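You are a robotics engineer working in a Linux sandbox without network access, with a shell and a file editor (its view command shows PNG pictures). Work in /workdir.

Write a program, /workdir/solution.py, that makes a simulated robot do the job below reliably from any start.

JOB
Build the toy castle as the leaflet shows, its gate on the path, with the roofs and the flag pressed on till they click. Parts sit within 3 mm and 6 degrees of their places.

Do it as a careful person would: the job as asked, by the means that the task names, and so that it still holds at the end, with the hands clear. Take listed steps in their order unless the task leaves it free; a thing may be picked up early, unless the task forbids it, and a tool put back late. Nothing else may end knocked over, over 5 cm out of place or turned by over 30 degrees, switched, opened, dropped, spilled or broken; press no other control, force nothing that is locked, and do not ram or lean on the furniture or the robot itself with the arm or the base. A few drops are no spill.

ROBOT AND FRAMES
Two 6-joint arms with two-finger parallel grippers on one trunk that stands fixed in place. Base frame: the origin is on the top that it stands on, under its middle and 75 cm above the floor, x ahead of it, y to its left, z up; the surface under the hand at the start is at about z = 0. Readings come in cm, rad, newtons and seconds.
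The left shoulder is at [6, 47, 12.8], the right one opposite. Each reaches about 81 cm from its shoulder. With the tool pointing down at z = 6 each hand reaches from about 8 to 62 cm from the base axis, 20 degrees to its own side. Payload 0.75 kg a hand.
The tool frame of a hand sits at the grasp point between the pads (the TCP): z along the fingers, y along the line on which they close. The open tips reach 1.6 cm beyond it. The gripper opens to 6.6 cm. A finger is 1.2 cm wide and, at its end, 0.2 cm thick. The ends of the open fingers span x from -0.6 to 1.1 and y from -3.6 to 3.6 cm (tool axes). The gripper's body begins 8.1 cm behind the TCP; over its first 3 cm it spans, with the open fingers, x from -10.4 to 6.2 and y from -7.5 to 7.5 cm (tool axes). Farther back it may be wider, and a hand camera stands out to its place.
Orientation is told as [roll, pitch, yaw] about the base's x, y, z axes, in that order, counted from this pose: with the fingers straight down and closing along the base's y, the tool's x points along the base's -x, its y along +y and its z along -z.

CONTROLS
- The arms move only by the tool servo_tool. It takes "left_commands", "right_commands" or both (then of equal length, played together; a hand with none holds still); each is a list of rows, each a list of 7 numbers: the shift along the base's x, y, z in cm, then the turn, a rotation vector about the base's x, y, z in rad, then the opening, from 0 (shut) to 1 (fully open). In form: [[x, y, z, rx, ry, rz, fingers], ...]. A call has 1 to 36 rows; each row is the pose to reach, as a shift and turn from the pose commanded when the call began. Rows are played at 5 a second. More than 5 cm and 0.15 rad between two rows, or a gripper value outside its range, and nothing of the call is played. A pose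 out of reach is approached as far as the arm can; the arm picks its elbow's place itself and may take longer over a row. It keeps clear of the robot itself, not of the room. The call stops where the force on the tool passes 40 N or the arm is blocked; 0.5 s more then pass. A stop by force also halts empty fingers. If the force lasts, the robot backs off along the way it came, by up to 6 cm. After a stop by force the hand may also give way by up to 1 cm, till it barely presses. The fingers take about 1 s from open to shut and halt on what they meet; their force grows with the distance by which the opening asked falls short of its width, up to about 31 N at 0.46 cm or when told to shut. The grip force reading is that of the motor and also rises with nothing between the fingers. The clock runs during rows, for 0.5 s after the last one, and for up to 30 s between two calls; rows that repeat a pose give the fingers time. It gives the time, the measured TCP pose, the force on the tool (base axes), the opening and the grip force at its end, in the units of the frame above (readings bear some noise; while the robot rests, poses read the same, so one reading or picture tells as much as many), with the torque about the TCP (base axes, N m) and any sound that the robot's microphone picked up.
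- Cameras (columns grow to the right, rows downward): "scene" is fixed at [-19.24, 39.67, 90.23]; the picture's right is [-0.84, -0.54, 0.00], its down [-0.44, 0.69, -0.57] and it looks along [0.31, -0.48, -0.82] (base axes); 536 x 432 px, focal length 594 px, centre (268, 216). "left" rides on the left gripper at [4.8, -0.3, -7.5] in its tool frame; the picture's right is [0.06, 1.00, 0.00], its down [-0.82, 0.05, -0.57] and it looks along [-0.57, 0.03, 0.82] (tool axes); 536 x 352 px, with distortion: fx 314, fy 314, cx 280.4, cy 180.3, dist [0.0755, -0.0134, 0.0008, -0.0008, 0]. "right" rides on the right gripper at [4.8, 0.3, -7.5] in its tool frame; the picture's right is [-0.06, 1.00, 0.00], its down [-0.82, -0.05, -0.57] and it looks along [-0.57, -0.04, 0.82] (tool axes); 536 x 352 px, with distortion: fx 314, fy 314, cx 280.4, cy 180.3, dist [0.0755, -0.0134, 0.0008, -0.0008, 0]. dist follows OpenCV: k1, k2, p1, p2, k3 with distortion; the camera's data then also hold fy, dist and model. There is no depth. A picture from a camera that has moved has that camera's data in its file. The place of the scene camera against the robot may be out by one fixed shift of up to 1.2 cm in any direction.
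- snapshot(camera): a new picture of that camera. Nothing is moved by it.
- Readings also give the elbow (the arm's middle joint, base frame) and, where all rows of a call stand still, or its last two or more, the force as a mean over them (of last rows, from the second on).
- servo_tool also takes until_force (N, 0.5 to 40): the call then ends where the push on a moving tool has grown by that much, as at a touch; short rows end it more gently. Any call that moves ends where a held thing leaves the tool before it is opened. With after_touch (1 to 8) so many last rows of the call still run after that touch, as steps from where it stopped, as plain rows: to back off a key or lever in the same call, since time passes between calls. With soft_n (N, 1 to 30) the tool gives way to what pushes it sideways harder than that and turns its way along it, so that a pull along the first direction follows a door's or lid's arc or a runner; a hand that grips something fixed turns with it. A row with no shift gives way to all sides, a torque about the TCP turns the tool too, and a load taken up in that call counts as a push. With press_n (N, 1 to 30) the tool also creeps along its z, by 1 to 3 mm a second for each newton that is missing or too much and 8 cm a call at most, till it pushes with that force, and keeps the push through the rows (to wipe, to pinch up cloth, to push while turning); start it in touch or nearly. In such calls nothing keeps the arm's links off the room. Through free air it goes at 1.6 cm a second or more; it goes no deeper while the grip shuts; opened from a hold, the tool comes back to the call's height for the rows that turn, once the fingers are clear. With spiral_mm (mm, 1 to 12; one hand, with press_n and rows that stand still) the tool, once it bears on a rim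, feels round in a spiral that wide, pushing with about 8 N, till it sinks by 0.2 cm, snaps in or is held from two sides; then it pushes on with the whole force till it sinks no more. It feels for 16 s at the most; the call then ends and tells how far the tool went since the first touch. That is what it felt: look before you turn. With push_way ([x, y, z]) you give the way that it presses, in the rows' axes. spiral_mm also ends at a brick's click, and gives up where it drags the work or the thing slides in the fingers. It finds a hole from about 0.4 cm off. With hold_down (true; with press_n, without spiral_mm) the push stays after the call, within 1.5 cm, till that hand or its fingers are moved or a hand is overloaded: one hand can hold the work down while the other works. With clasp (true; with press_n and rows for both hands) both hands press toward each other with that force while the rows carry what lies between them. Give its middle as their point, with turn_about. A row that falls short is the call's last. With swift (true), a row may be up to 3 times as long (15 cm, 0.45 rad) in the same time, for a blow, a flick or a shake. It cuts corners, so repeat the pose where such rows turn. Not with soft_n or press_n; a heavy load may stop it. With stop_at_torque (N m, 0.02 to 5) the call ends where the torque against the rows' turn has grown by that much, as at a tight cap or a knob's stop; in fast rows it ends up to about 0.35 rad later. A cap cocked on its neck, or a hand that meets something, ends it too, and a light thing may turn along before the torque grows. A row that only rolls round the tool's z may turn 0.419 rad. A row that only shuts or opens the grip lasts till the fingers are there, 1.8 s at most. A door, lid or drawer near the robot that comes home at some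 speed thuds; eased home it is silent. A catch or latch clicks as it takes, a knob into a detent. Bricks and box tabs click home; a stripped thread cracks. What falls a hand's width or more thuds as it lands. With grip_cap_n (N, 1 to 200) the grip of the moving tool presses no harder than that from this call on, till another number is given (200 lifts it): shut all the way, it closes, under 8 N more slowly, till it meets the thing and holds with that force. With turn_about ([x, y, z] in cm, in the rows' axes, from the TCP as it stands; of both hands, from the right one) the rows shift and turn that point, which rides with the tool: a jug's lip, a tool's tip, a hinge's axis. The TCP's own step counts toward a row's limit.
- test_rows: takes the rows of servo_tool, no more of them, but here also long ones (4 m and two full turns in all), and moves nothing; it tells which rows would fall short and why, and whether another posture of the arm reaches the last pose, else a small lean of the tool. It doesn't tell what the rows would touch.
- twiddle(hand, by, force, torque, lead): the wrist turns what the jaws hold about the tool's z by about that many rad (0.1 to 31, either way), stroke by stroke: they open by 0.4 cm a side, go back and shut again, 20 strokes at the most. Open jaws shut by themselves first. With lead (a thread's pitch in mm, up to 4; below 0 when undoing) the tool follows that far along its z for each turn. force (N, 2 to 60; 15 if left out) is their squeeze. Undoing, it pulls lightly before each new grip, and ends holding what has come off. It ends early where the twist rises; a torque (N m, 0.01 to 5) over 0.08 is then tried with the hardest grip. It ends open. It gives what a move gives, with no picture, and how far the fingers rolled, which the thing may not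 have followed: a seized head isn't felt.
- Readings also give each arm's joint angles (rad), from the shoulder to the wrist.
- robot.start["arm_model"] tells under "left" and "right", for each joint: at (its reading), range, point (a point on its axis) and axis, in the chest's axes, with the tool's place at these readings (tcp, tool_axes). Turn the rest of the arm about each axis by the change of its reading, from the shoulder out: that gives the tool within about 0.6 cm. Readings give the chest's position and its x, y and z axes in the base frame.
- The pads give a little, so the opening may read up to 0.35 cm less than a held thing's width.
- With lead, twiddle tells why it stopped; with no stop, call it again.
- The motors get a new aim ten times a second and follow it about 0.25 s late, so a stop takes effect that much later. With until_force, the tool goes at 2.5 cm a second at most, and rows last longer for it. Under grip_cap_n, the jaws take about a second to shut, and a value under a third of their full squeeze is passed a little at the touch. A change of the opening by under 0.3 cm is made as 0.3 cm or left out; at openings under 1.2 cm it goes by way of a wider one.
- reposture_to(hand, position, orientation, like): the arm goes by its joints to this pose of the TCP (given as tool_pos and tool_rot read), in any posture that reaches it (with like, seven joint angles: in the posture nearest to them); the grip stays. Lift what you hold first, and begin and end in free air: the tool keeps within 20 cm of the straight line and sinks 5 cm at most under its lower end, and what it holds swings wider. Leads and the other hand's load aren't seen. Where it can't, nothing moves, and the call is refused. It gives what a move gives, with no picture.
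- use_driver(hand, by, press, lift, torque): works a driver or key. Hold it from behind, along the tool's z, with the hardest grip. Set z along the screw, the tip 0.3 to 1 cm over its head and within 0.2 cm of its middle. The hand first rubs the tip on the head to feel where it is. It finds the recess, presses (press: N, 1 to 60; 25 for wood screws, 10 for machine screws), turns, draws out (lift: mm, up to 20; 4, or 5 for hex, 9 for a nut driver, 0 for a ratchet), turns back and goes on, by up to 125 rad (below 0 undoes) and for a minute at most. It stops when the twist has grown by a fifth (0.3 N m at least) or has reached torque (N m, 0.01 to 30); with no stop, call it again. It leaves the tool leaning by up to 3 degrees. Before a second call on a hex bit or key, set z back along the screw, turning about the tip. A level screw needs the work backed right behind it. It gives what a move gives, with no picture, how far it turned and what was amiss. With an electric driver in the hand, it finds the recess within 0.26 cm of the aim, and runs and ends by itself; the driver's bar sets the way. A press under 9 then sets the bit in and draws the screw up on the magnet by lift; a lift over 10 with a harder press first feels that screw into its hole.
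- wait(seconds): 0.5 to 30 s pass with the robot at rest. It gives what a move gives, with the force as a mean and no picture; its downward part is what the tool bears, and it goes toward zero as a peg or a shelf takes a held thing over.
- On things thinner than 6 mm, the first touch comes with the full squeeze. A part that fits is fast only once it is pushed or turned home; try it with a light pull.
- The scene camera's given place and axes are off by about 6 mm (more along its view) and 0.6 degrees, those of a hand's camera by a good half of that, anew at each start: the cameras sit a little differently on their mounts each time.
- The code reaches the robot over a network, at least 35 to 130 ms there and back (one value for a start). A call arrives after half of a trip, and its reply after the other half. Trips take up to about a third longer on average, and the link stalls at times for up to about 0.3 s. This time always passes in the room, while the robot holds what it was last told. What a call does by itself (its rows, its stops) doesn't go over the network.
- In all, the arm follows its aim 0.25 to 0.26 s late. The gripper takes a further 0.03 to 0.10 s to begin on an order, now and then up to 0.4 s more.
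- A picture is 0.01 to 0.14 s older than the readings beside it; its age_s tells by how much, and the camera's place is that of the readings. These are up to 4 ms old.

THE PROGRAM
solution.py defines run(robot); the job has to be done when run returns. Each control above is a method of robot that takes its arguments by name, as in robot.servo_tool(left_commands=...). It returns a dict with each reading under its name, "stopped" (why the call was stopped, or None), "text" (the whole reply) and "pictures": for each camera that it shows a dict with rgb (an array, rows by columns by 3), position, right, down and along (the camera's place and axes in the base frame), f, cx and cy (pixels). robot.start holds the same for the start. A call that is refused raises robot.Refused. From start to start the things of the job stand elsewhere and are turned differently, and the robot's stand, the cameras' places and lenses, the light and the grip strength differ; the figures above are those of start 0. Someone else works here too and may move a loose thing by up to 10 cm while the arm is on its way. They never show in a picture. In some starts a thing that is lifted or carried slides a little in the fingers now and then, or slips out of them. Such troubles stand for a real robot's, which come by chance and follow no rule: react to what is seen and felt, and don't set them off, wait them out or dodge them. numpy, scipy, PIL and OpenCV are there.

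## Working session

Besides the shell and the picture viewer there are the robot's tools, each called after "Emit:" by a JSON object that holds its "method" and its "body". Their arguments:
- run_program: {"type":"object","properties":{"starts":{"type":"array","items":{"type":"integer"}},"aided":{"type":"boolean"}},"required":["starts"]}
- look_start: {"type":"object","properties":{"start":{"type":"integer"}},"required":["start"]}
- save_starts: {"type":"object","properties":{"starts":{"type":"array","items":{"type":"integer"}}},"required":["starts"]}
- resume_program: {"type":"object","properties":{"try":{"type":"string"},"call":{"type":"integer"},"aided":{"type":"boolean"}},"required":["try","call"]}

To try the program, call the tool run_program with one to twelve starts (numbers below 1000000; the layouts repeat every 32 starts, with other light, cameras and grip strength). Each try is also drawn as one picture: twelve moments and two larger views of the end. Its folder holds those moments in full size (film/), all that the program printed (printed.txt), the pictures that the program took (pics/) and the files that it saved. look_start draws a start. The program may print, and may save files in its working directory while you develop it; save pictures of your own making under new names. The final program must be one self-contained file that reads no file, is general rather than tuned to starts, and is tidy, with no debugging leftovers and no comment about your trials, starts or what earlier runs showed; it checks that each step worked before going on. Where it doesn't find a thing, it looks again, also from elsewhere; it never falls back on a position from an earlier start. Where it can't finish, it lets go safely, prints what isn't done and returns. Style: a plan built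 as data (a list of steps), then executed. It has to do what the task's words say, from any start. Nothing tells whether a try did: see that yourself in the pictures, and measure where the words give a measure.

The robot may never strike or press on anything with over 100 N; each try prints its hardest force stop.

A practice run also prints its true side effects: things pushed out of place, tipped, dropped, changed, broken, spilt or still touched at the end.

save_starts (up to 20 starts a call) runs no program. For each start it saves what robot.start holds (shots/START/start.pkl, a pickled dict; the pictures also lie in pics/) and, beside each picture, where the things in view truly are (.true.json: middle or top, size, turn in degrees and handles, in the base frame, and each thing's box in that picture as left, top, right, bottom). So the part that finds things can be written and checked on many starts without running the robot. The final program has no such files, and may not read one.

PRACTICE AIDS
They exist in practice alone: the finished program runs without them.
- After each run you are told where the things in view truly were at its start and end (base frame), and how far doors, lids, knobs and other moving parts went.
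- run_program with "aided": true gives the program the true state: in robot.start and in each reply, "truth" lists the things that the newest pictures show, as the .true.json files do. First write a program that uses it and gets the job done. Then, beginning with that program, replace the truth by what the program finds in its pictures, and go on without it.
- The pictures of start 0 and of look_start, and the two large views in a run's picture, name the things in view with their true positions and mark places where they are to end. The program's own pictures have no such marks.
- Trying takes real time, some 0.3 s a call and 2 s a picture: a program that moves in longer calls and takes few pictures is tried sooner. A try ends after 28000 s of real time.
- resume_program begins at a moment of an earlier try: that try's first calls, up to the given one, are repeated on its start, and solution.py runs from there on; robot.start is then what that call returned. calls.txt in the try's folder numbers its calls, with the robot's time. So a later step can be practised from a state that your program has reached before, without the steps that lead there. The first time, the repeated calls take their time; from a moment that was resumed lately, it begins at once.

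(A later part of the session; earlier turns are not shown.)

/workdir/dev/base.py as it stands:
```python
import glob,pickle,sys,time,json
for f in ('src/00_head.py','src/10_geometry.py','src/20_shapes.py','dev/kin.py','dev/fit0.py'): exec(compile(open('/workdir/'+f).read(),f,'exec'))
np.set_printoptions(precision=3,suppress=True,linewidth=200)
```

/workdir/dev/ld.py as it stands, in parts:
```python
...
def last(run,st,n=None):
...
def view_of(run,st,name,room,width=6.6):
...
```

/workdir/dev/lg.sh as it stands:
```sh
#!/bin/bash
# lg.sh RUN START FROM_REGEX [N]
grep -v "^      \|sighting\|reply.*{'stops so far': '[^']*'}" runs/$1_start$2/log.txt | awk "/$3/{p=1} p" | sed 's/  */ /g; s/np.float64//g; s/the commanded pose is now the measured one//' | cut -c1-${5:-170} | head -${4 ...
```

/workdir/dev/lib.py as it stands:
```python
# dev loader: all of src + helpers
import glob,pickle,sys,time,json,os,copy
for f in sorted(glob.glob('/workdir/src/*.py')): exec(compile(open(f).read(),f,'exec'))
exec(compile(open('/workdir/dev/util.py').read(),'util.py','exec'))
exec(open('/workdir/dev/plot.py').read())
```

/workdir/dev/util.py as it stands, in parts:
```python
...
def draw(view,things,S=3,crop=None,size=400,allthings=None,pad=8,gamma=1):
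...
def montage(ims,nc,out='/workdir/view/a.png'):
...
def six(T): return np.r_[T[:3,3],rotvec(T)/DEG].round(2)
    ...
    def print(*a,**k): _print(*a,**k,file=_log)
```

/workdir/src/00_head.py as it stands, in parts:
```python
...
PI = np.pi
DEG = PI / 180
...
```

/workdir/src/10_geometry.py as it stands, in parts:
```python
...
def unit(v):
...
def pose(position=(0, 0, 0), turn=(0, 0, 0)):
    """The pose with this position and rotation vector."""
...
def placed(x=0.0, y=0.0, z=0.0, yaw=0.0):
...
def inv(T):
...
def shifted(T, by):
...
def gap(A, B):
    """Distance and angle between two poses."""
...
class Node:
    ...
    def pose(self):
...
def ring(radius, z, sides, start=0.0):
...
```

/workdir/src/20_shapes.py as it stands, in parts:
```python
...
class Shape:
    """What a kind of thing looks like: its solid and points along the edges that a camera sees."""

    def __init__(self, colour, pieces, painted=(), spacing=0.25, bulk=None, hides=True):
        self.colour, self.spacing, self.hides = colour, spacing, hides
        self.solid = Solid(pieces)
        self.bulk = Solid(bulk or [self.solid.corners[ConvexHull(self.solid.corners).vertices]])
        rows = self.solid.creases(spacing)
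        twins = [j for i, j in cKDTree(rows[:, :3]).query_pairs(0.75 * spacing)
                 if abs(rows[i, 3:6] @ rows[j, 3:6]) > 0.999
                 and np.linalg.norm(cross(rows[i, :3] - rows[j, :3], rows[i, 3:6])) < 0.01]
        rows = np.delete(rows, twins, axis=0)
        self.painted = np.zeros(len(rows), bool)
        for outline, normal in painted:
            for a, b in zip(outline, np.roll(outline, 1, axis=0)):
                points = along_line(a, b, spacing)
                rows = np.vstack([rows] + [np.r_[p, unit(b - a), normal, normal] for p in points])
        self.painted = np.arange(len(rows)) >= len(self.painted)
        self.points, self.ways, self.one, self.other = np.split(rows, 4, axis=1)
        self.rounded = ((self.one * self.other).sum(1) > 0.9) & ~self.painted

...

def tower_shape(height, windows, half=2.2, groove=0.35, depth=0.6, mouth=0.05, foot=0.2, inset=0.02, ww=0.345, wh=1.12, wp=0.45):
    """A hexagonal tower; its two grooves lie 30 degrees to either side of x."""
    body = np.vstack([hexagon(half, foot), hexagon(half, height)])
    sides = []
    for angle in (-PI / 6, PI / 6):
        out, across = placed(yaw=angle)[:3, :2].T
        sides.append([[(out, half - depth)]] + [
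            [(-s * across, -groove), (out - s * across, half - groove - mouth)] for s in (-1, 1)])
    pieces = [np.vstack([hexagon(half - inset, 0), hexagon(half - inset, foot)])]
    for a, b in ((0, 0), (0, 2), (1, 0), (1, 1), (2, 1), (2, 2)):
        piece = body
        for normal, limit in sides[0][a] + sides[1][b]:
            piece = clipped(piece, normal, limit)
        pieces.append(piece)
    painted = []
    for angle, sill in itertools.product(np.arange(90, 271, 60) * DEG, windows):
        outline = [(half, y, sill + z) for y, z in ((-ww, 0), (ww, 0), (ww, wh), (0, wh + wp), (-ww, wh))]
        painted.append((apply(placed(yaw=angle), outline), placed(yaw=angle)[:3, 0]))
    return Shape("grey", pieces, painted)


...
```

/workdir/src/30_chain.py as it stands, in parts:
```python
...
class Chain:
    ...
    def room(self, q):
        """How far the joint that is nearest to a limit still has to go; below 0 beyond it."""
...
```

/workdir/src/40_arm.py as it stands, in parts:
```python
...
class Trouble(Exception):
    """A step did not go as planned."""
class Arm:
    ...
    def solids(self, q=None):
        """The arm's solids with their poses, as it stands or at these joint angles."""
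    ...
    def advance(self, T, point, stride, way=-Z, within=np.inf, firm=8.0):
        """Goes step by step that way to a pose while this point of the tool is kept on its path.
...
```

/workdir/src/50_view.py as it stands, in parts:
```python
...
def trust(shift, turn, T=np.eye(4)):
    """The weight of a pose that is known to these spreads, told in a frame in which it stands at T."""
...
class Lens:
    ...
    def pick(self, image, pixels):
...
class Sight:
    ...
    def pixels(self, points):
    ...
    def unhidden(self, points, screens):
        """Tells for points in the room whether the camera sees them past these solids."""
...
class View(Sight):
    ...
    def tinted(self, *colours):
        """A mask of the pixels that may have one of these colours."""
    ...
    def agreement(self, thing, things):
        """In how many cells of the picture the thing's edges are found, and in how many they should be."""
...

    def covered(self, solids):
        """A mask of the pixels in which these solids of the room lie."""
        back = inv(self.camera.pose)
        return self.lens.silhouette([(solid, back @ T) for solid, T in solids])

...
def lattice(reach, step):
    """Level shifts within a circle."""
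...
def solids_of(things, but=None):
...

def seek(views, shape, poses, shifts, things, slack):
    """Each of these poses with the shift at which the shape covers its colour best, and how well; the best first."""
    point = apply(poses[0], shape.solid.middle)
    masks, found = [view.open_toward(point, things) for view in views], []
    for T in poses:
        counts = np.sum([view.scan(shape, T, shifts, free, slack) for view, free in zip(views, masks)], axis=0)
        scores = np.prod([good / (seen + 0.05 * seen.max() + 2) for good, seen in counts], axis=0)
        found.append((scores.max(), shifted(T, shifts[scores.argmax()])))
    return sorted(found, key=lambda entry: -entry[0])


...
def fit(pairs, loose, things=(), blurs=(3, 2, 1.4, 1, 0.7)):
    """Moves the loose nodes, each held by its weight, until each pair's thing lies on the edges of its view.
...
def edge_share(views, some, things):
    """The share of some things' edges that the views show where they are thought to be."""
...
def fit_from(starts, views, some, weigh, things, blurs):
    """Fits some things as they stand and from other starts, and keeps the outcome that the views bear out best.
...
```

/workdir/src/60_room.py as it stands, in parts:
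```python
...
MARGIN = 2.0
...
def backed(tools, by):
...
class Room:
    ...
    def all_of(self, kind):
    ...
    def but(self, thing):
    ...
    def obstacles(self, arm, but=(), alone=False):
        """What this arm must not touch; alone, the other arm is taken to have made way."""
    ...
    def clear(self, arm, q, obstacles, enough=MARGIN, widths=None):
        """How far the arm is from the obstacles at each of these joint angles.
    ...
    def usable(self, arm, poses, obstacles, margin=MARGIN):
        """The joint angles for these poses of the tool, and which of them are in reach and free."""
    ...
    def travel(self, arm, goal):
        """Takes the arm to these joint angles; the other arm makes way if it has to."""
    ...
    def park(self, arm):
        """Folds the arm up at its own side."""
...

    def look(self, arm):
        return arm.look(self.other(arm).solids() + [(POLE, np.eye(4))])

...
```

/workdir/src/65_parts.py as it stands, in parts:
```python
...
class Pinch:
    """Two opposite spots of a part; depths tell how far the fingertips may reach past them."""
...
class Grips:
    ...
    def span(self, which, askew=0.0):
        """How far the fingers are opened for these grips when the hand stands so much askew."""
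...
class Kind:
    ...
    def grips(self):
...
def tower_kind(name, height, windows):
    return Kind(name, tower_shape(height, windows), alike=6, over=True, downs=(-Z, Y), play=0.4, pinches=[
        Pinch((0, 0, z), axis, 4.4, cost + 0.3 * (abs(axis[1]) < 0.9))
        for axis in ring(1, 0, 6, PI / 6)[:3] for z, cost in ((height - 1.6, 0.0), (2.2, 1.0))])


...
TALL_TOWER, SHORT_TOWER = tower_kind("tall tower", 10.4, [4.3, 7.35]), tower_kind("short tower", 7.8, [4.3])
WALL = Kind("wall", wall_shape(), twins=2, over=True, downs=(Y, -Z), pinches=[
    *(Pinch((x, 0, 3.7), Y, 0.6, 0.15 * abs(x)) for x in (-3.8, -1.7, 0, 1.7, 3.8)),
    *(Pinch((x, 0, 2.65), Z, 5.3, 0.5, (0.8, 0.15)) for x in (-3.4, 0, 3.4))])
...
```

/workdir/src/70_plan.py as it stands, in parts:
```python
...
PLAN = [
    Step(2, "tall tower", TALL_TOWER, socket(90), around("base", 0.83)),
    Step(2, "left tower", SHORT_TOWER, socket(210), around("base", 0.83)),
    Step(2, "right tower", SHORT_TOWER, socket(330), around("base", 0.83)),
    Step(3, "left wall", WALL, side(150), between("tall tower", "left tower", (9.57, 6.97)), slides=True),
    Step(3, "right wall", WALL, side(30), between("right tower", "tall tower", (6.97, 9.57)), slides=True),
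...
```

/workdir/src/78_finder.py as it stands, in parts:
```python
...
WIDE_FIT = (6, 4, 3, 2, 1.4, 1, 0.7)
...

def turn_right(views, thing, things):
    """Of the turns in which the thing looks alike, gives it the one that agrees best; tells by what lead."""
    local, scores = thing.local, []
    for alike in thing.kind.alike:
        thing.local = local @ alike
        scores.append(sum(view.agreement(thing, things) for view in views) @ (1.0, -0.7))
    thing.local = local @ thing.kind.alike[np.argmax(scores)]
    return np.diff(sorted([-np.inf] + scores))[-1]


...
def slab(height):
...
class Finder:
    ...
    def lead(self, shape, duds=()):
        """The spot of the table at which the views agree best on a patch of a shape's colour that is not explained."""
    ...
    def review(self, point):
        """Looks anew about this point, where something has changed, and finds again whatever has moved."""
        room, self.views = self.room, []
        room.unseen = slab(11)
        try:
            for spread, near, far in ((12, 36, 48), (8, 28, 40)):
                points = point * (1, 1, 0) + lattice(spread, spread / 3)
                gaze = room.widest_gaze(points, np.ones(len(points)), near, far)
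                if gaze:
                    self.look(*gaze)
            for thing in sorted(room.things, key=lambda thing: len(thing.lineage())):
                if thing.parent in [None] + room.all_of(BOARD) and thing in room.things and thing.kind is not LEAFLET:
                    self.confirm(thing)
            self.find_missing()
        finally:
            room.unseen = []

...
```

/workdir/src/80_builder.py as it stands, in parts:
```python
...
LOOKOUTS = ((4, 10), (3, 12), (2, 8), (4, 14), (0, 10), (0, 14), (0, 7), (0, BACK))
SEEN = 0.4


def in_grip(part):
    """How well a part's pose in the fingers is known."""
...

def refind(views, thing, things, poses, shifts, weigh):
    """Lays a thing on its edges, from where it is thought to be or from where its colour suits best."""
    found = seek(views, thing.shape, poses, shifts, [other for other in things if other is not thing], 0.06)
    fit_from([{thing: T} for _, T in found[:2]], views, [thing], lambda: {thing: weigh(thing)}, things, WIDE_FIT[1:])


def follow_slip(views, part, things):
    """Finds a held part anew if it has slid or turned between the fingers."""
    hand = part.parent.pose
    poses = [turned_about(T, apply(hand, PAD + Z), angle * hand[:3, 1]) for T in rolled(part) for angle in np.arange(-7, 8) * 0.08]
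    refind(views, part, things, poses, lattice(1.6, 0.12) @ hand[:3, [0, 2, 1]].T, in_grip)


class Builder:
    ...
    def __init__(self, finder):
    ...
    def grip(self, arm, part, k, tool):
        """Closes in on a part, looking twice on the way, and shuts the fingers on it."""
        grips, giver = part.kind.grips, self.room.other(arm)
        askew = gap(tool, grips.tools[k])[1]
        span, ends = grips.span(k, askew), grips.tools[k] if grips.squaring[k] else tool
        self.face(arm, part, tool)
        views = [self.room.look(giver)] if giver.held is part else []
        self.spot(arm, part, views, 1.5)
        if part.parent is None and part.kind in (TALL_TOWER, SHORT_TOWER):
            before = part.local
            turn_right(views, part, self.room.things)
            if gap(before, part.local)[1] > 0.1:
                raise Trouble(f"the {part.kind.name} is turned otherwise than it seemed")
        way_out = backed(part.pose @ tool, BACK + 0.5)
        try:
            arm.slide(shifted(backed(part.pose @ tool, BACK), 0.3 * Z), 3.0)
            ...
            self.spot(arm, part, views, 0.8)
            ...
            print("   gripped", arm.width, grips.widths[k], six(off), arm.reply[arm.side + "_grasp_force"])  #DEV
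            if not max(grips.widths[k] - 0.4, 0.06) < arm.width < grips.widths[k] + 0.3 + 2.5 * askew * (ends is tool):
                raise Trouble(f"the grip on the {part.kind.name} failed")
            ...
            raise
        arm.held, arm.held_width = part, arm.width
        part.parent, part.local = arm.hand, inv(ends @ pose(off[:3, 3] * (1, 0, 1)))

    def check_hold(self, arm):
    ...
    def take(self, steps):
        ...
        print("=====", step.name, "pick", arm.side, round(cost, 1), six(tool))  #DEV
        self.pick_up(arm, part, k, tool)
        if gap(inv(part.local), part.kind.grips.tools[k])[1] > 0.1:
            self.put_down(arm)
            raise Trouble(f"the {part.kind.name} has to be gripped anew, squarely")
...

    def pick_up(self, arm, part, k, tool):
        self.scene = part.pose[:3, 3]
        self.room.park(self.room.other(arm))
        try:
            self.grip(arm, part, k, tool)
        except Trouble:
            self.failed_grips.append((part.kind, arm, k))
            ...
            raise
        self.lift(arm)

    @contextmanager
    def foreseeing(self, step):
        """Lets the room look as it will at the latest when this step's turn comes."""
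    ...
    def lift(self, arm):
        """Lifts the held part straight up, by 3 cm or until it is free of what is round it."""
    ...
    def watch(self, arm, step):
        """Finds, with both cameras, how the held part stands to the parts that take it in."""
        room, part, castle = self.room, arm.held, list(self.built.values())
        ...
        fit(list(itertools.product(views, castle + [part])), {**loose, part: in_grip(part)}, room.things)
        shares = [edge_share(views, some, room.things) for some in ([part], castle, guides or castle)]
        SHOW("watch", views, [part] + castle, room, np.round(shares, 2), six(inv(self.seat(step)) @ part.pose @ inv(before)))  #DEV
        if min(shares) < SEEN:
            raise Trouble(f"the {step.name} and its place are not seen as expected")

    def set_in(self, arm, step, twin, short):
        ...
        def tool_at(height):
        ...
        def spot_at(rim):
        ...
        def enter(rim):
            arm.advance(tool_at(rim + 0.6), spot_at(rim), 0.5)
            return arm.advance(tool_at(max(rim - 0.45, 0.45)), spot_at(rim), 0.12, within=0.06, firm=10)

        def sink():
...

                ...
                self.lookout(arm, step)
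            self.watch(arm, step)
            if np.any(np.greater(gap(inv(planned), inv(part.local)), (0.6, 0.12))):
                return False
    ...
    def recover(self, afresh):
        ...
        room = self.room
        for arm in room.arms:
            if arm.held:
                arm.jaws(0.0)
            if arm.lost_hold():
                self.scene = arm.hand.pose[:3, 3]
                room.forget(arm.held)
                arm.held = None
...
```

```bash
cd /workdir && tr() { awk "/$2/{p=1} p" runs/$1/log.txt | sed 's/  */ /g' | cut -c1-100 | head -$3; }; tr 026_start97 "\[34\] t586" 34; echo; grep -n -B50 "blocked at 2.03" runs/024_start67/log.txt | grep "watch\|=====" | cut -c1-120;  grep -A3 "blocked at" runs/024_start6[57]/log.txt runs/026_start80/log.txt | grep "blocked\|watch" | sed 's/  */ /g' | cut -c1-130;  rm -f view/a.png; python3 dev/grid.py view/a.png 4 0.75 runs/026_start97/im0{34,35,36,37}.jpg
```

```text
 [34] t586 watch [0.9 0.85 0.85] [ 0.08 -0.27 0.12 -0.68 -0.1 1.16]
 -0.5 -0.1 z 2.6 b 0.4 P 3.1/ 3.1 [1. 8. 5.]
 -0.7 -0.5 z 0.5 b 0.0 P 3.5/ 3.5 [1. 8. 4.]
 -0.7 -0.7 z 10.5 b 0.0 P 4.1/ 3.5 [-0. 8. 4.]
 -0.9 -0.8 z 9.5 b 0.0 P 3.3/ 3.5 [-2. 10. 4.]
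 -0.8 -0.8 z 8.2 b 0.0 P 0.5/ 3.5 [-4. 10. 5.]
 -0.9 -0.5 z 6.0 b 0.0 P 1.1/ 3.5 [-7. 11. 7.]
 -0.6 -0.3 z 5.5 b 0.0 P 0.4/ 3.5 [-7. 11. 7.]
 0.5 0.4 z 4.7 b 0.0 P -1.3/ 3.5 [-6. 9. 2.]
 0.7 0.8 z 4.7 b 0.2 P 2.1/ 3.5 [-5. 9. 1.]
 0.7 0.8 z 4.6 b 1.4 P 3.4/ 3.5 [-5. 9. 1.]
 0.8 1.0 z 4.6 b 1.6 P 3.7/ 3.5 [-4. 9. 1.]
 0.8 1.5 z 4.3 b 1.5 P 7.1/ 3.5 [-2. 7. 1.]
 0.3 0.3 z 3.1 b 0.5 P 7.2/ 3.5 [-2. 8. -0.]
 0.2 0.2 z 2.7 b 1.4 P 8.0/ 3.5 [-1. 8. -1.]
 -0.0 -0.3 z 1.9 b 2.2 P 9.8/ 3.5 [ 1. 6. -2.]
 -0.0 -0.1 z 1.6 b 3.6 P 10.1/ 3.5 [ 3. 6. -2.]
 0.2 0.5 z 1.2 b 5.3 P 11.4/ 3.5 [ 7. 5. -3.]
 0.2 -1.1 z -1.4 b 4.9 P 11.3/ 3.5 [ 6. 5. -5.]
 0.3 -1.0 z -1.5 b 5.0 P 7.9/ 3.5 [ 7. 4. -4.]
 0.3 -0.9 z -1.4 b 5.3 P 5.8/ 3.5 [ 8. 4. -4.]
 0.0 -0.6 z -1.3 b 5.6 P 5.3/ 3.5 [ 8. 4. -6.]
 0.1 1.8 z 60.8 b 6.0 P 12.4/ 3.5 [15. 0. -4.]
 0.4 1.9 z 78.5 b 1.7 P 12.7/ 3.5 [14. -4. -1.]
 0.6 -0.4 z 76.1 b 1.7 P 12.1/ 3.5 [ 3. -3. -4.]
 0.4 -1.2 z 74.8 b 2.9 P 13.9/ 3.5 [-1. -2. -2.]
 0.4 -0.9 z 72.2 b 3.0 P 14.5/ 3.5 [-3. -1. -2.]
 -0.0 -0.8 z 65.4 b 0.0 P 9.7/ 3.5 [-12. 2. -1.]
 0.0 0.5 z 61.4 b 0.0 P 8.2/ 3.5 [-5. -1. -2.]
 -0.2 0.3 z 60.0 b 0.6 P 8.9/ 3.5 [-3. -1. -2.]
 -1.6 -0.6 z 55.6 b 0.0 P 3.0/ 3.5 [-6. 0. -0.]
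 -2.1 -0.3 z 54.5 b 0.9 P 7.8/ 3.5 [-4. 1. 5.]
 -1.6 0.1 z 52.7 b 1.3 P 6.5/ 6.5 [-5. 2. 9.]
 -0.5 0.5 z 46.8 b 0.0 P 3.9/ 6.5 [-11. 4. 12.]

353-===== gate pick right 0.7 [  0.25   0.     5.6    0.   180.     0.  ]
367-   [34] t637 watch [0.88 0.82 0.85] [ 0.06 -0.09  0.19 -0.36 -0.15  0.21]
runs/024_start65/log.txt: blocked at 9.1
runs/024_start65/log.txt- [28] t456 watch [0.86 0.87 0.93] [ 1.13 0.02 0.08 0.08 -4.54 -0.05]
runs/024_start65/log.txt: blocked at 6.3
runs/024_start65/log.txt- [42] t611 watch [0.73 0.84 0.9 ] [ 0.35 -0.11 -0.51 0.03 -0.74 -2.38]
runs/024_start67/log.txt: blocked at 2.03
runs/024_start67/log.txt- [36] t666 watch [0.83 0.84 0.88] [ 9.25 0.06 4.01 -0. -45.46 0.13]
runs/024_start67/log.txt- [38] t674 watch [0.8 0.86 0.88] [ 0.03 -0.1 0.02 -0.04 -0.07 0.29]
runs/026_start80/log.txt: blocked at 5.68
runs/026_start80/log.txt- [34] t611 watch [0.88 0.84 0.83] [-3.67 0.23 0.45 1.12 16.68 0.16]
runs/026_start80/log.txt- [36] t616 watch [0.87 0.84 0.86] [ 0.01 0.01 0.03 0.15 -0.19 -0.17]
```

View /workdir/view/a.png

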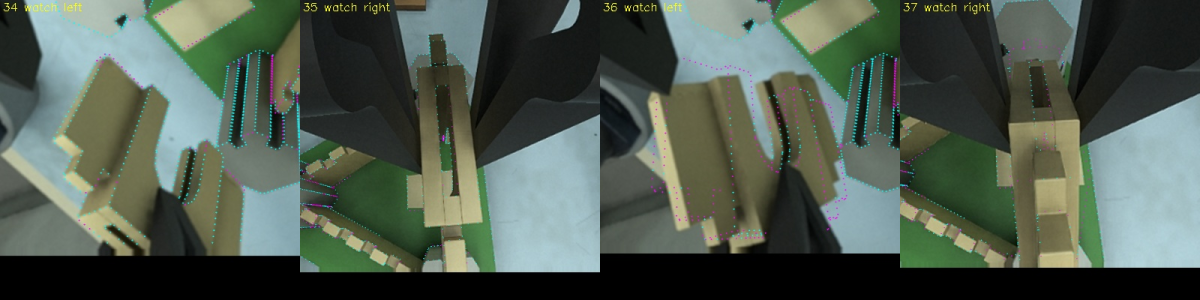

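```bash
cd /workdir
grep -n " 47[78]\.\| 48[34]\." runs/026_start79/calls.txt; ls runs/026_start79/pics | grep png | sort -n | awk -F_ '$1>330 && $1<420' | tr '\n' ' '; dev/lg.sh 026 79 "SAVED 4" 6 130; sed -n 1,200p src/55_calibration.py | head -0
```

```text
327:327 478.5 s servo_tool
328:328 478.6 s snapshot
329:329 478.7 s snapshot
331:331 484.5 s servo_tool
332:332 484.6 s snapshot
333:333 484.7 s snapshot
342_left.png 343_right.png 348_right.png 351_right.png 368_left.png 369_right.png 372_left.png 373_right.png SAVED 4 t 441.0 cpu 55 things 14
===== right wall pick right 0.2 [ -0.45 0. 4.41 178.46 0. 23.49]
 [26] t453 spot 0.72 0.64 [ 0.05 -0.02 -0.1 0.06 -0.27 0.42]
 [27] t456 spot 0.69 0.6 [-0.01 0.04 0.06 0.36 0.3 0.07]
 gripped 0.48 0.6 [ 0.08 0.02 0.01 -0.41 0.67 0.12] 30.9
 put 0.1 0.0
```

```bash
cd /workdir && cat > dev/t40.py <<'E'
exec(open('/workdir/dev/ld.py').read())
b=last('026',79,4); room=b.room; L,R=room.arms; step=PLAN[4]
part=[t for t in room.all_of(WALL) if t not in b.built.values()][0]
ims=[]
for pair in (('368_left','369_right'),('372_left','373_right')):
    v0=view_of('026',79,pair[0],room); v1=view_of('026',79,pair[1],room,.48)
    v0.screens=R.solids(); v1.screens=L.solids()
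    R.held=part; part.parent=R.hand; part.local=inv(pose([-0.45,0,4.41],np.array([178.46,0,23.49])*DEG)); views=[v0,v1]; castle=list(b.built.values())
    loose={room.base:trust(.3,.008),v0.hand:trust(.3,.01)}
    fit(list(itertools.product(views,castle)),loose,room.things,WIDE_FIT)
    ims.append(draw(v0,[part]+castle,3,[part],400,room.things,40))
    T0=part.pose
    for dx in np.arange(-2.4,2,.3):
        T=T0@pose((dx,0,0)); 
        sc=[seek(vs,part.shape,[T],np.array([(0,0,z) for z in np.arange(-.6,.61,.1)]),room.but(part),.06)[0] for vs in ([v0],[v1],views)]
        print(round(dx,1),[round(s[0],2) for s in sc],end=' | ')
    print()
    follow_slip(views,part,room.things); print(six(inv(T0)@part.pose),[v.agreement(part,room.things) for v in views])
    ims.append(draw(v0,[part]+castle,3,[part],400,room.things,40))
    ims.append(cv2.resize(v0.rgb[::-1,::-1,::-1]//2+(v0.tinted('tan')[::-1,::-1,None]*np.uint8([0,0,127])),(400,400)))
montage(ims,3)
E
rm -f view/a.png; python3 dev/t40.py | sed 's/np.float64//g' | cut -c1-900
```

```text
-2.4 [(0.5), (0.36), (0.41)] | -2.1 [(0.5), (0.36), (0.45)] | -1.8 [(0.53), (0.3), (0.43)] | -1.5 [(0.55), (0.34), (0.46)] | -1.2 [(0.56), (0.36), (0.47)] | -0.9 [(0.74), (0.37), (0.56)] | -0.6 [(0.64), (0.37), (0.53)] | -0.3 [(0.54), (0.35), (0.47)] | -0.0 [(0.48), (0.42), (0.44)] | 0.3 [(0.46), (0.41), (0.43)] | 0.6 [(0.51), (0.41), (0.51)] | 0.9 [(0.58), (0.4), (0.58)] | 1.2 [(0.55), (0.39), (0.53)] | 1.5 [(0.58), (0.43), (0.62)] | 1.8 [(0.56), (0.39), (0.58)] | 
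[0.87 0.04 0.15 1.68 0.05 0.17] [array([ 90.568, 161.   ]), array([33.202, 50.   ])]
-2.4 [(0.48), (0.31), (0.39)] | -2.1 [(0.49), (0.46), (0.41)] | -1.8 [(0.49), (0.42), (0.44)] | -1.5 [(0.52), (0.46), (0.46)] | -1.2 [(0.52), (0.37), (0.45)] | -0.9 [(0.77), (0.42), (0.56)] | -0.6 [(0.78), (0.46), (0.57)] | -0.3 [(0.77), (0.37), (0.58)] | -0.0 [(0.75), (0.48), (0.63)] | 0.3 [(0.76), (0.42), (0.61)] | 0.6 [(0.68), (0.51), (0.65)] | 0.9 [(0.63), (0.47), (0.62)] | 1.2 [(0.58), (0.49), (0.53)] | 1.5 [(0.59), (0.44), (0.6)] | 1.8 [(0.58), (0.44), (0.62)] | 
[0.05 0.   0.14 1.03 0.17 0.09] [array([ 63.864, 152.   ]), array([40.913, 63.   ])]
```

View /workdir/view/a.png

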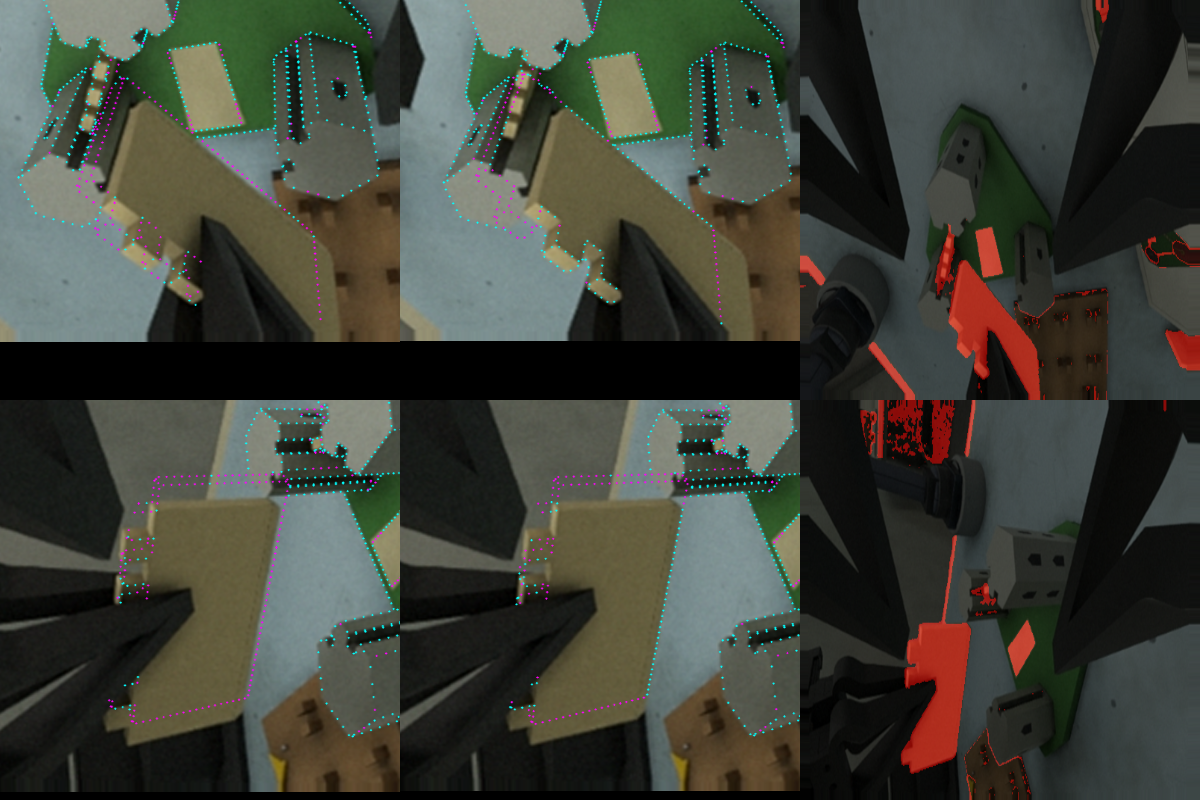

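```bash
cd /workdir && python3 - <<'E'
def sub(f,a,b,n=1):
    s=open(f).read(); assert s.count(a)>=1,(f,a); open(f,'w').write(s.replace(a,b,n))
# --- marks
f='src/20_shapes.py'
sub(f,'''    def __init__(self, colour, pieces, painted=(), spacing=0.25, bulk=None, hides=True):
        self.colour, self.spacing, self.hides = colour, spacing, hides
''','''    def __init__(self, colour, pieces, painted=(), spacing=0.25, bulk=None, hides=True, marks=()):
        self.colour, self.spacing, self.hides, self.marks = colour, spacing, hides, np.reshape(marks, (-1, 4, 4))
''')
sub(f,'''    """What a kind of thing looks like: its solid and points along the edges that a camera sees."""''','''    """What a kind of thing looks like: its solid and points along the edges that a camera sees.

    Its marks are dark spots on its faces, given as poses with x outward and y across the mark.
    """''')
sub(f,'foot=0.2, inset=0.02','foot=0.8, inset=0.02')
sub(f,'''    return Shape("grey", pieces, painted)''','''    marks = [(angle, sill + z) for angle in range(90, 271, 60) for sill in windows for z in (0.25, 0.6, 0.95)]
    marks += itertools.product((-30, 30), np.arange(1.3, height - 0.3, 0.6))
    return Shape("grey", pieces, painted, marks=[placed(yaw=angle * DEG) @ placed(half, 0, z) for angle, z in marks])''')
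f='src/50_view.py'
sub(f,'''    def covered(self, solids):''','''    def darkness(self, thing, things):
        """For each of a thing's marks that is in plain view, how much darker it is than the face beside it."""
        marks = thing.pose @ thing.shape.marks
        facing = (unit(self.camera.pose[:3, 3] - marks[:, :3, 3]) * marks[:, :3, 0]).sum(1) > 0.35
        points = marks[facing, None, :3, 3] + np.array([[-0.8], [0.8], [-0.2], [0], [0.2]]) * marks[facing, None, :3, 1]
        points = points[self.unhidden(points.reshape(-1, 3), solids_of(things, thing)).reshape(-1, 5).all(axis=1)]
        light = self.lens.pick(self.smooth, self.pixels(points)).sum(axis=-1) + 1
        return 1 - light[:, 2:].min(axis=1) / light[:, :2].mean(axis=1)

    def covered(self, solids):''')
sub(f,'''def seek(views, shape, poses, shifts, things, slack):
    """Each of these poses with the shift at which the shape covers its colour best, and how well; the best first."""''','''def seek(views, shape, poses, shifts, things, slack, each=1):
    """Each of these poses with so many distinct shifts at which the shape covers its colour best, and how well.

    The best comes first.
    """''')
sub(f,'''        found.append((scores.max(), shifted(T, shifts[scores.argmax()])))
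''','''        for _ in range(each):
            best = scores.argmax()
            found.append((scores[best], shifted(T, shifts[best])))
            scores[np.linalg.norm(shifts - shifts[best], axis=1) < 0.55] = 0
''')
f='src/78_finder.py'
sub(f,'''    local, scores = thing.local, []
    for alike in thing.kind.alike:
        thing.local = local @ alike
        scores.append(sum(view.agreement(thing, things) for view in views) @ (1.0, -0.7))
''','''    local, scores = thing.local, []
    for alike in thing.kind.alike:
        thing.local = local @ alike
        edges = sum(view.agreement(thing, things) for view in views) @ (1.0, -0.7)
        marks = sum(np.clip(view.darkness(thing, things) - 0.25, -0.2, 0.2).sum() for view in views)
        scores.append(edges + 25 * marks + keep * (not scores))
''')
sub(f,'''def turn_right(views, thing, things):
    """Of the turns in which the thing looks alike, gives it the one that agrees best; tells by what lead."""''','''def turn_right(views, thing, things, keep=0.0):
    """Of the turns in which the thing looks alike, gives it the one that agrees best; tells by what lead.

    The turn that it has starts with a lead of keep.
    """''')
sub(f,'''        room.unseen = slab(11)
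        try:
''','''        for arm in room.arms:
            if not arm.held:
                room.rise(arm, slab(11))
        room.unseen = slab(11)
        try:
''')
sub('src/60_room.py','''    def look(self, arm):''','''    def rise(self, arm, low):
        """Takes the hand up till it is clear of these low obstacles."""
        if self.clear(arm, arm.q[None], low)[0] < MARGIN:
            poses = np.array([shifted(backed(arm.hand.pose, back), up * Z) for up in range(3, 19, 3) for back in (0, 4)])
            q, good = self.usable(arm, poses, self.obstacles(arm) + low)
            self.travel(arm, q[good][0]) if good.any() else self.park(arm)

    def look(self, arm):''')
sub('src/65_parts.py','''        Pinch((0, 0, z), axis, 4.4, cost + 0.3 * (abs(axis[1]) < 0.9))
        for axis in ring(1, 0, 6, PI / 6)[:3] for z, cost in ((height - 1.6, 0.0), (2.2, 1.0))])''','''        Pinch((0, 0, z), axis, width, cost + more + 0.3 * (abs(axis[1]) < 0.9))
        for start, width, more in ((PI / 6, 4.4, 0.0), (0.0, 5.05, 2.0))
        for axis in ring(1, 0, 6, start)[:3] for z, cost in ((height - 1.6, 0.0), (2.2, 1.0))])''')
f='src/80_builder.py'
sub(f,'''    found = seek(views, thing.shape, poses, shifts, [other for other in things if other is not thing], 0.06)
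    fit_from([{thing: T} for _, T in found[:2]], views, [thing], lambda: {thing: weigh(thing)}, things, WIDE_FIT[1:])
''','''    middle, starts = pose(thing.shape.solid.middle), []
    for _, T in seek(views, thing.shape, poses, shifts, [other for other in things if other is not thing], 0.06, count):
        if len(starts) < count and all(np.any(np.greater(gap(T @ middle, S @ middle), (0.5, 0.14))) for S in starts):
            starts.append(T)
    fit_from([{thing: T} for T in starts], views, [thing], lambda: {thing: weigh(thing)}, things, WIDE_FIT[1:])
''')
sub(f,'''def refind(views, thing, things, poses, shifts, weigh):
    """Lays a thing on its edges, from where it is thought to be or from where its colour suits best."""''','''def refind(views, thing, things, poses, shifts, weigh, count=3):
    """Lays a thing on its edges, from where it is thought to be and from so many poses that suit its colour."""''')
sub(f,'''    refind(views, part, things, poses, lattice(1.6, 0.12) @ hand[:3, [0, 2, 1]].T, in_grip)
''','''    refind(views, part, things, poses, lattice(1.6, 0.12) @ hand[:3, [0, 2, 1]].T, in_grip, 6)
    if edge_share(views, [part], things) < 0.75:
        aside = [{part: part.pose @ pose(by * X)} for by in (-1.7, -0.85, 0.85, 1.7)]
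        fit_from(aside, views, [part], lambda: {part: in_grip(part)}, things, WIDE_FIT)
''')
sub(f,'''        """Closes in on a part, looking twice on the way, and shuts the fingers on it."""''','''        """Closes in on a part, looking twice on the way, and shuts the fingers on it; tells whether squarely."""''')
sub(f,'''        span, ends = grips.span(k, askew), grips.tools[k] if grips.squaring[k] else tool
''','''        span, squarely = grips.span(k, askew), grips.squaring[k] or askew < 0.01
        turning = inv(tool) @ grips.tools[k] if squarely else np.eye(4)
''')
sub(f,'''        if part.parent is None and part.kind in (TALL_TOWER, SHORT_TOWER):
            before = part.local
            turn_right(views, part, self.room.things)
            if gap(before, part.local)[1] > 0.1:
                raise Trouble(f"the {part.kind.name} is turned otherwise than it seemed")
''','''        if part.parent is None:
            there = part.pose @ tool
            turn_right(views, part, self.room.things, 15)
            if gap(there, part.pose @ tool)[1] > 0.1: print("   turned otherwise")  #DEV
            tool = inv(part.pose) @ there
''')
sub(f,'2.5 * askew * (ends is tool)','2.5 * askew * (not squarely)')
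sub(f,'''inv(ends @ pose(off[:3, 3] * (1, 0, 1)))
''','''inv(tool @ turning @ pose(off[:3, 3] * (1, 0, 1)))
        return squarely
''')
sub(f,'''        self.pick_up(arm, part, k, tool)
        if gap(inv(part.local), part.kind.grips.tools[k])[1] > 0.1:
''','''        if not self.pick_up(arm, part, k, tool):
''')
sub(f,'''    def pick_up(self, arm, part, k, tool):
''','''    def pick_up(self, arm, part, k, tool):
        """Grips a part and lifts it; tells whether it is held squarely."""
''')
sub(f,'''            self.grip(arm, part, k, tool)
        except Trouble:''','''            squarely = self.grip(arm, part, k, tool)
        except Trouble:''')
sub(f,'''            raise
        self.lift(arm)
''','''            raise
        self.lift(arm)
        return squarely
''')
# --- watch and entry check
sub(f,'''        """Finds, with both cameras, how the held part stands to the parts that take it in."""''','''        """Finds, with both cameras, how the held part stands to the parts that take it in; tells whether surely."""''')
sub(f,'''        shares = [edge_share(views, some''','''        if part.shape.marks.size:
            turn_right(views, part, room.things, 25)
        shares = [edge_share(views, some''')
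sub(f,'''        if min(shares) < SEEN:
            raise Trouble(f"the {step.name} and its place are not seen as expected")
''','''        return min(shares) > SEEN and shares[0] > PLAIN.get(part.shape.colour, SEEN)
''')
sub(f,'SEEN = 0.4\n','SEEN = 0.4\nPLAIN = {"tan": 0.63, "grey": 0.55, "yellow": 0.55}\n')
sub(f,'''            arm.advance(tool_at(rim + 0.6), spot_at(rim), 0.5)
            return arm.advance(tool_at(max(rim - 0.45, 0.45)), spot_at(rim), 0.12, within=0.06, firm=10)
''','''            """A plate that catches on a rim turns in the fingers, which is seen but hardly felt."""
            arm.advance(tool_at(rim + 0.6), spot_at(rim), 0.5)
            before = part.local
            entered = arm.advance(tool_at(max(rim - 0.55, 0.45)), spot_at(rim), 0.12, within=0.06, firm=10)
            if entered and step.slides and not self.watch(arm, step):
                return False
            return entered and not np.any(np.greater(gap(inv(before), inv(part.local)), (0.4, 0.05)))
''')
sub(f,'''            self.watch(arm, step)
            if np.any''','''            if not self.watch(arm, step):
                raise Trouble(f"the {step.name} and its place are not seen as expected")
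            if np.any''')
E
python3 dev/t40.py | sed 's/np.float64//g' | cut -c1-900 | grep array
```

```text
[-0.93  0.01  0.17  1.49  0.7   0.36] [array([131., 135.]), array([50.384, 67.   ])]
[-0.91  0.01  0.14  1.39  0.46  0.28] [array([140.425, 156.   ]), array([53.896, 68.   ])]
```

```bash
cd /workdir; wc -l src/*.py; cat dev/mk.sh; cat dev/full.py
```

```text
    21 src/00_head.py
   246 src/10_geometry.py
   148 src/20_shapes.py
    73 src/30_chain.py
    55 src/35_body.py
   198 src/40_arm.py
    33 src/45_colour.py
   319 src/50_view.py
    43 src/55_calibration.py
   229 src/60_room.py
   110 src/65_parts.py
    52 src/70_plan.py
   195 src/75_choice.py
   385 src/78_finder.py
   455 src/80_builder.py
    40 src/90_run.py
  2602 total
#!/bin/bash
cd /workdir; cat src/*.py dev/util.py dev/exbase.py "$@" > solution.py; python3 -m py_compile solution.py
_run=run
def _resume(robot,path):
    b=load(robot,path); room=b.room
    for a in room.arms:
        a.__dict__.setdefault('doubt',0.01); a.clicked=False
    PATCH(b)
    build(robot,b)
    for arm in room.arms:
        if arm.held: attempt(robot,b.put_down,arm)
    for arm in room.arms: attempt(robot,room.park,arm)
    print('built',list(b.built),'fast',b.fast); _print(len(b.built),'built; fast',b.fast)
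def PATCH(b):
    b.flawed=[]
    for t in b.room.things:
        if t.parent is None and t.kind not in (BASE,BOARD,LEAFLET): unsink(t,b.room.but(t))
def run(robot):
    import traceback,json
    try:
        t=robot.start.get('time',0)
        if t>1:
            idx=json.load(open('/workdir/dev/resume.json')); k=min(idx,key=lambda k:abs(float(k)-t)); print('resume',t,idx[k]); _resume(robot,idx[k])
        else: _run(robot)
    except Exception: print(traceback.format_exc()); _print('CRASH',traceback.format_exc()[-600:])
```

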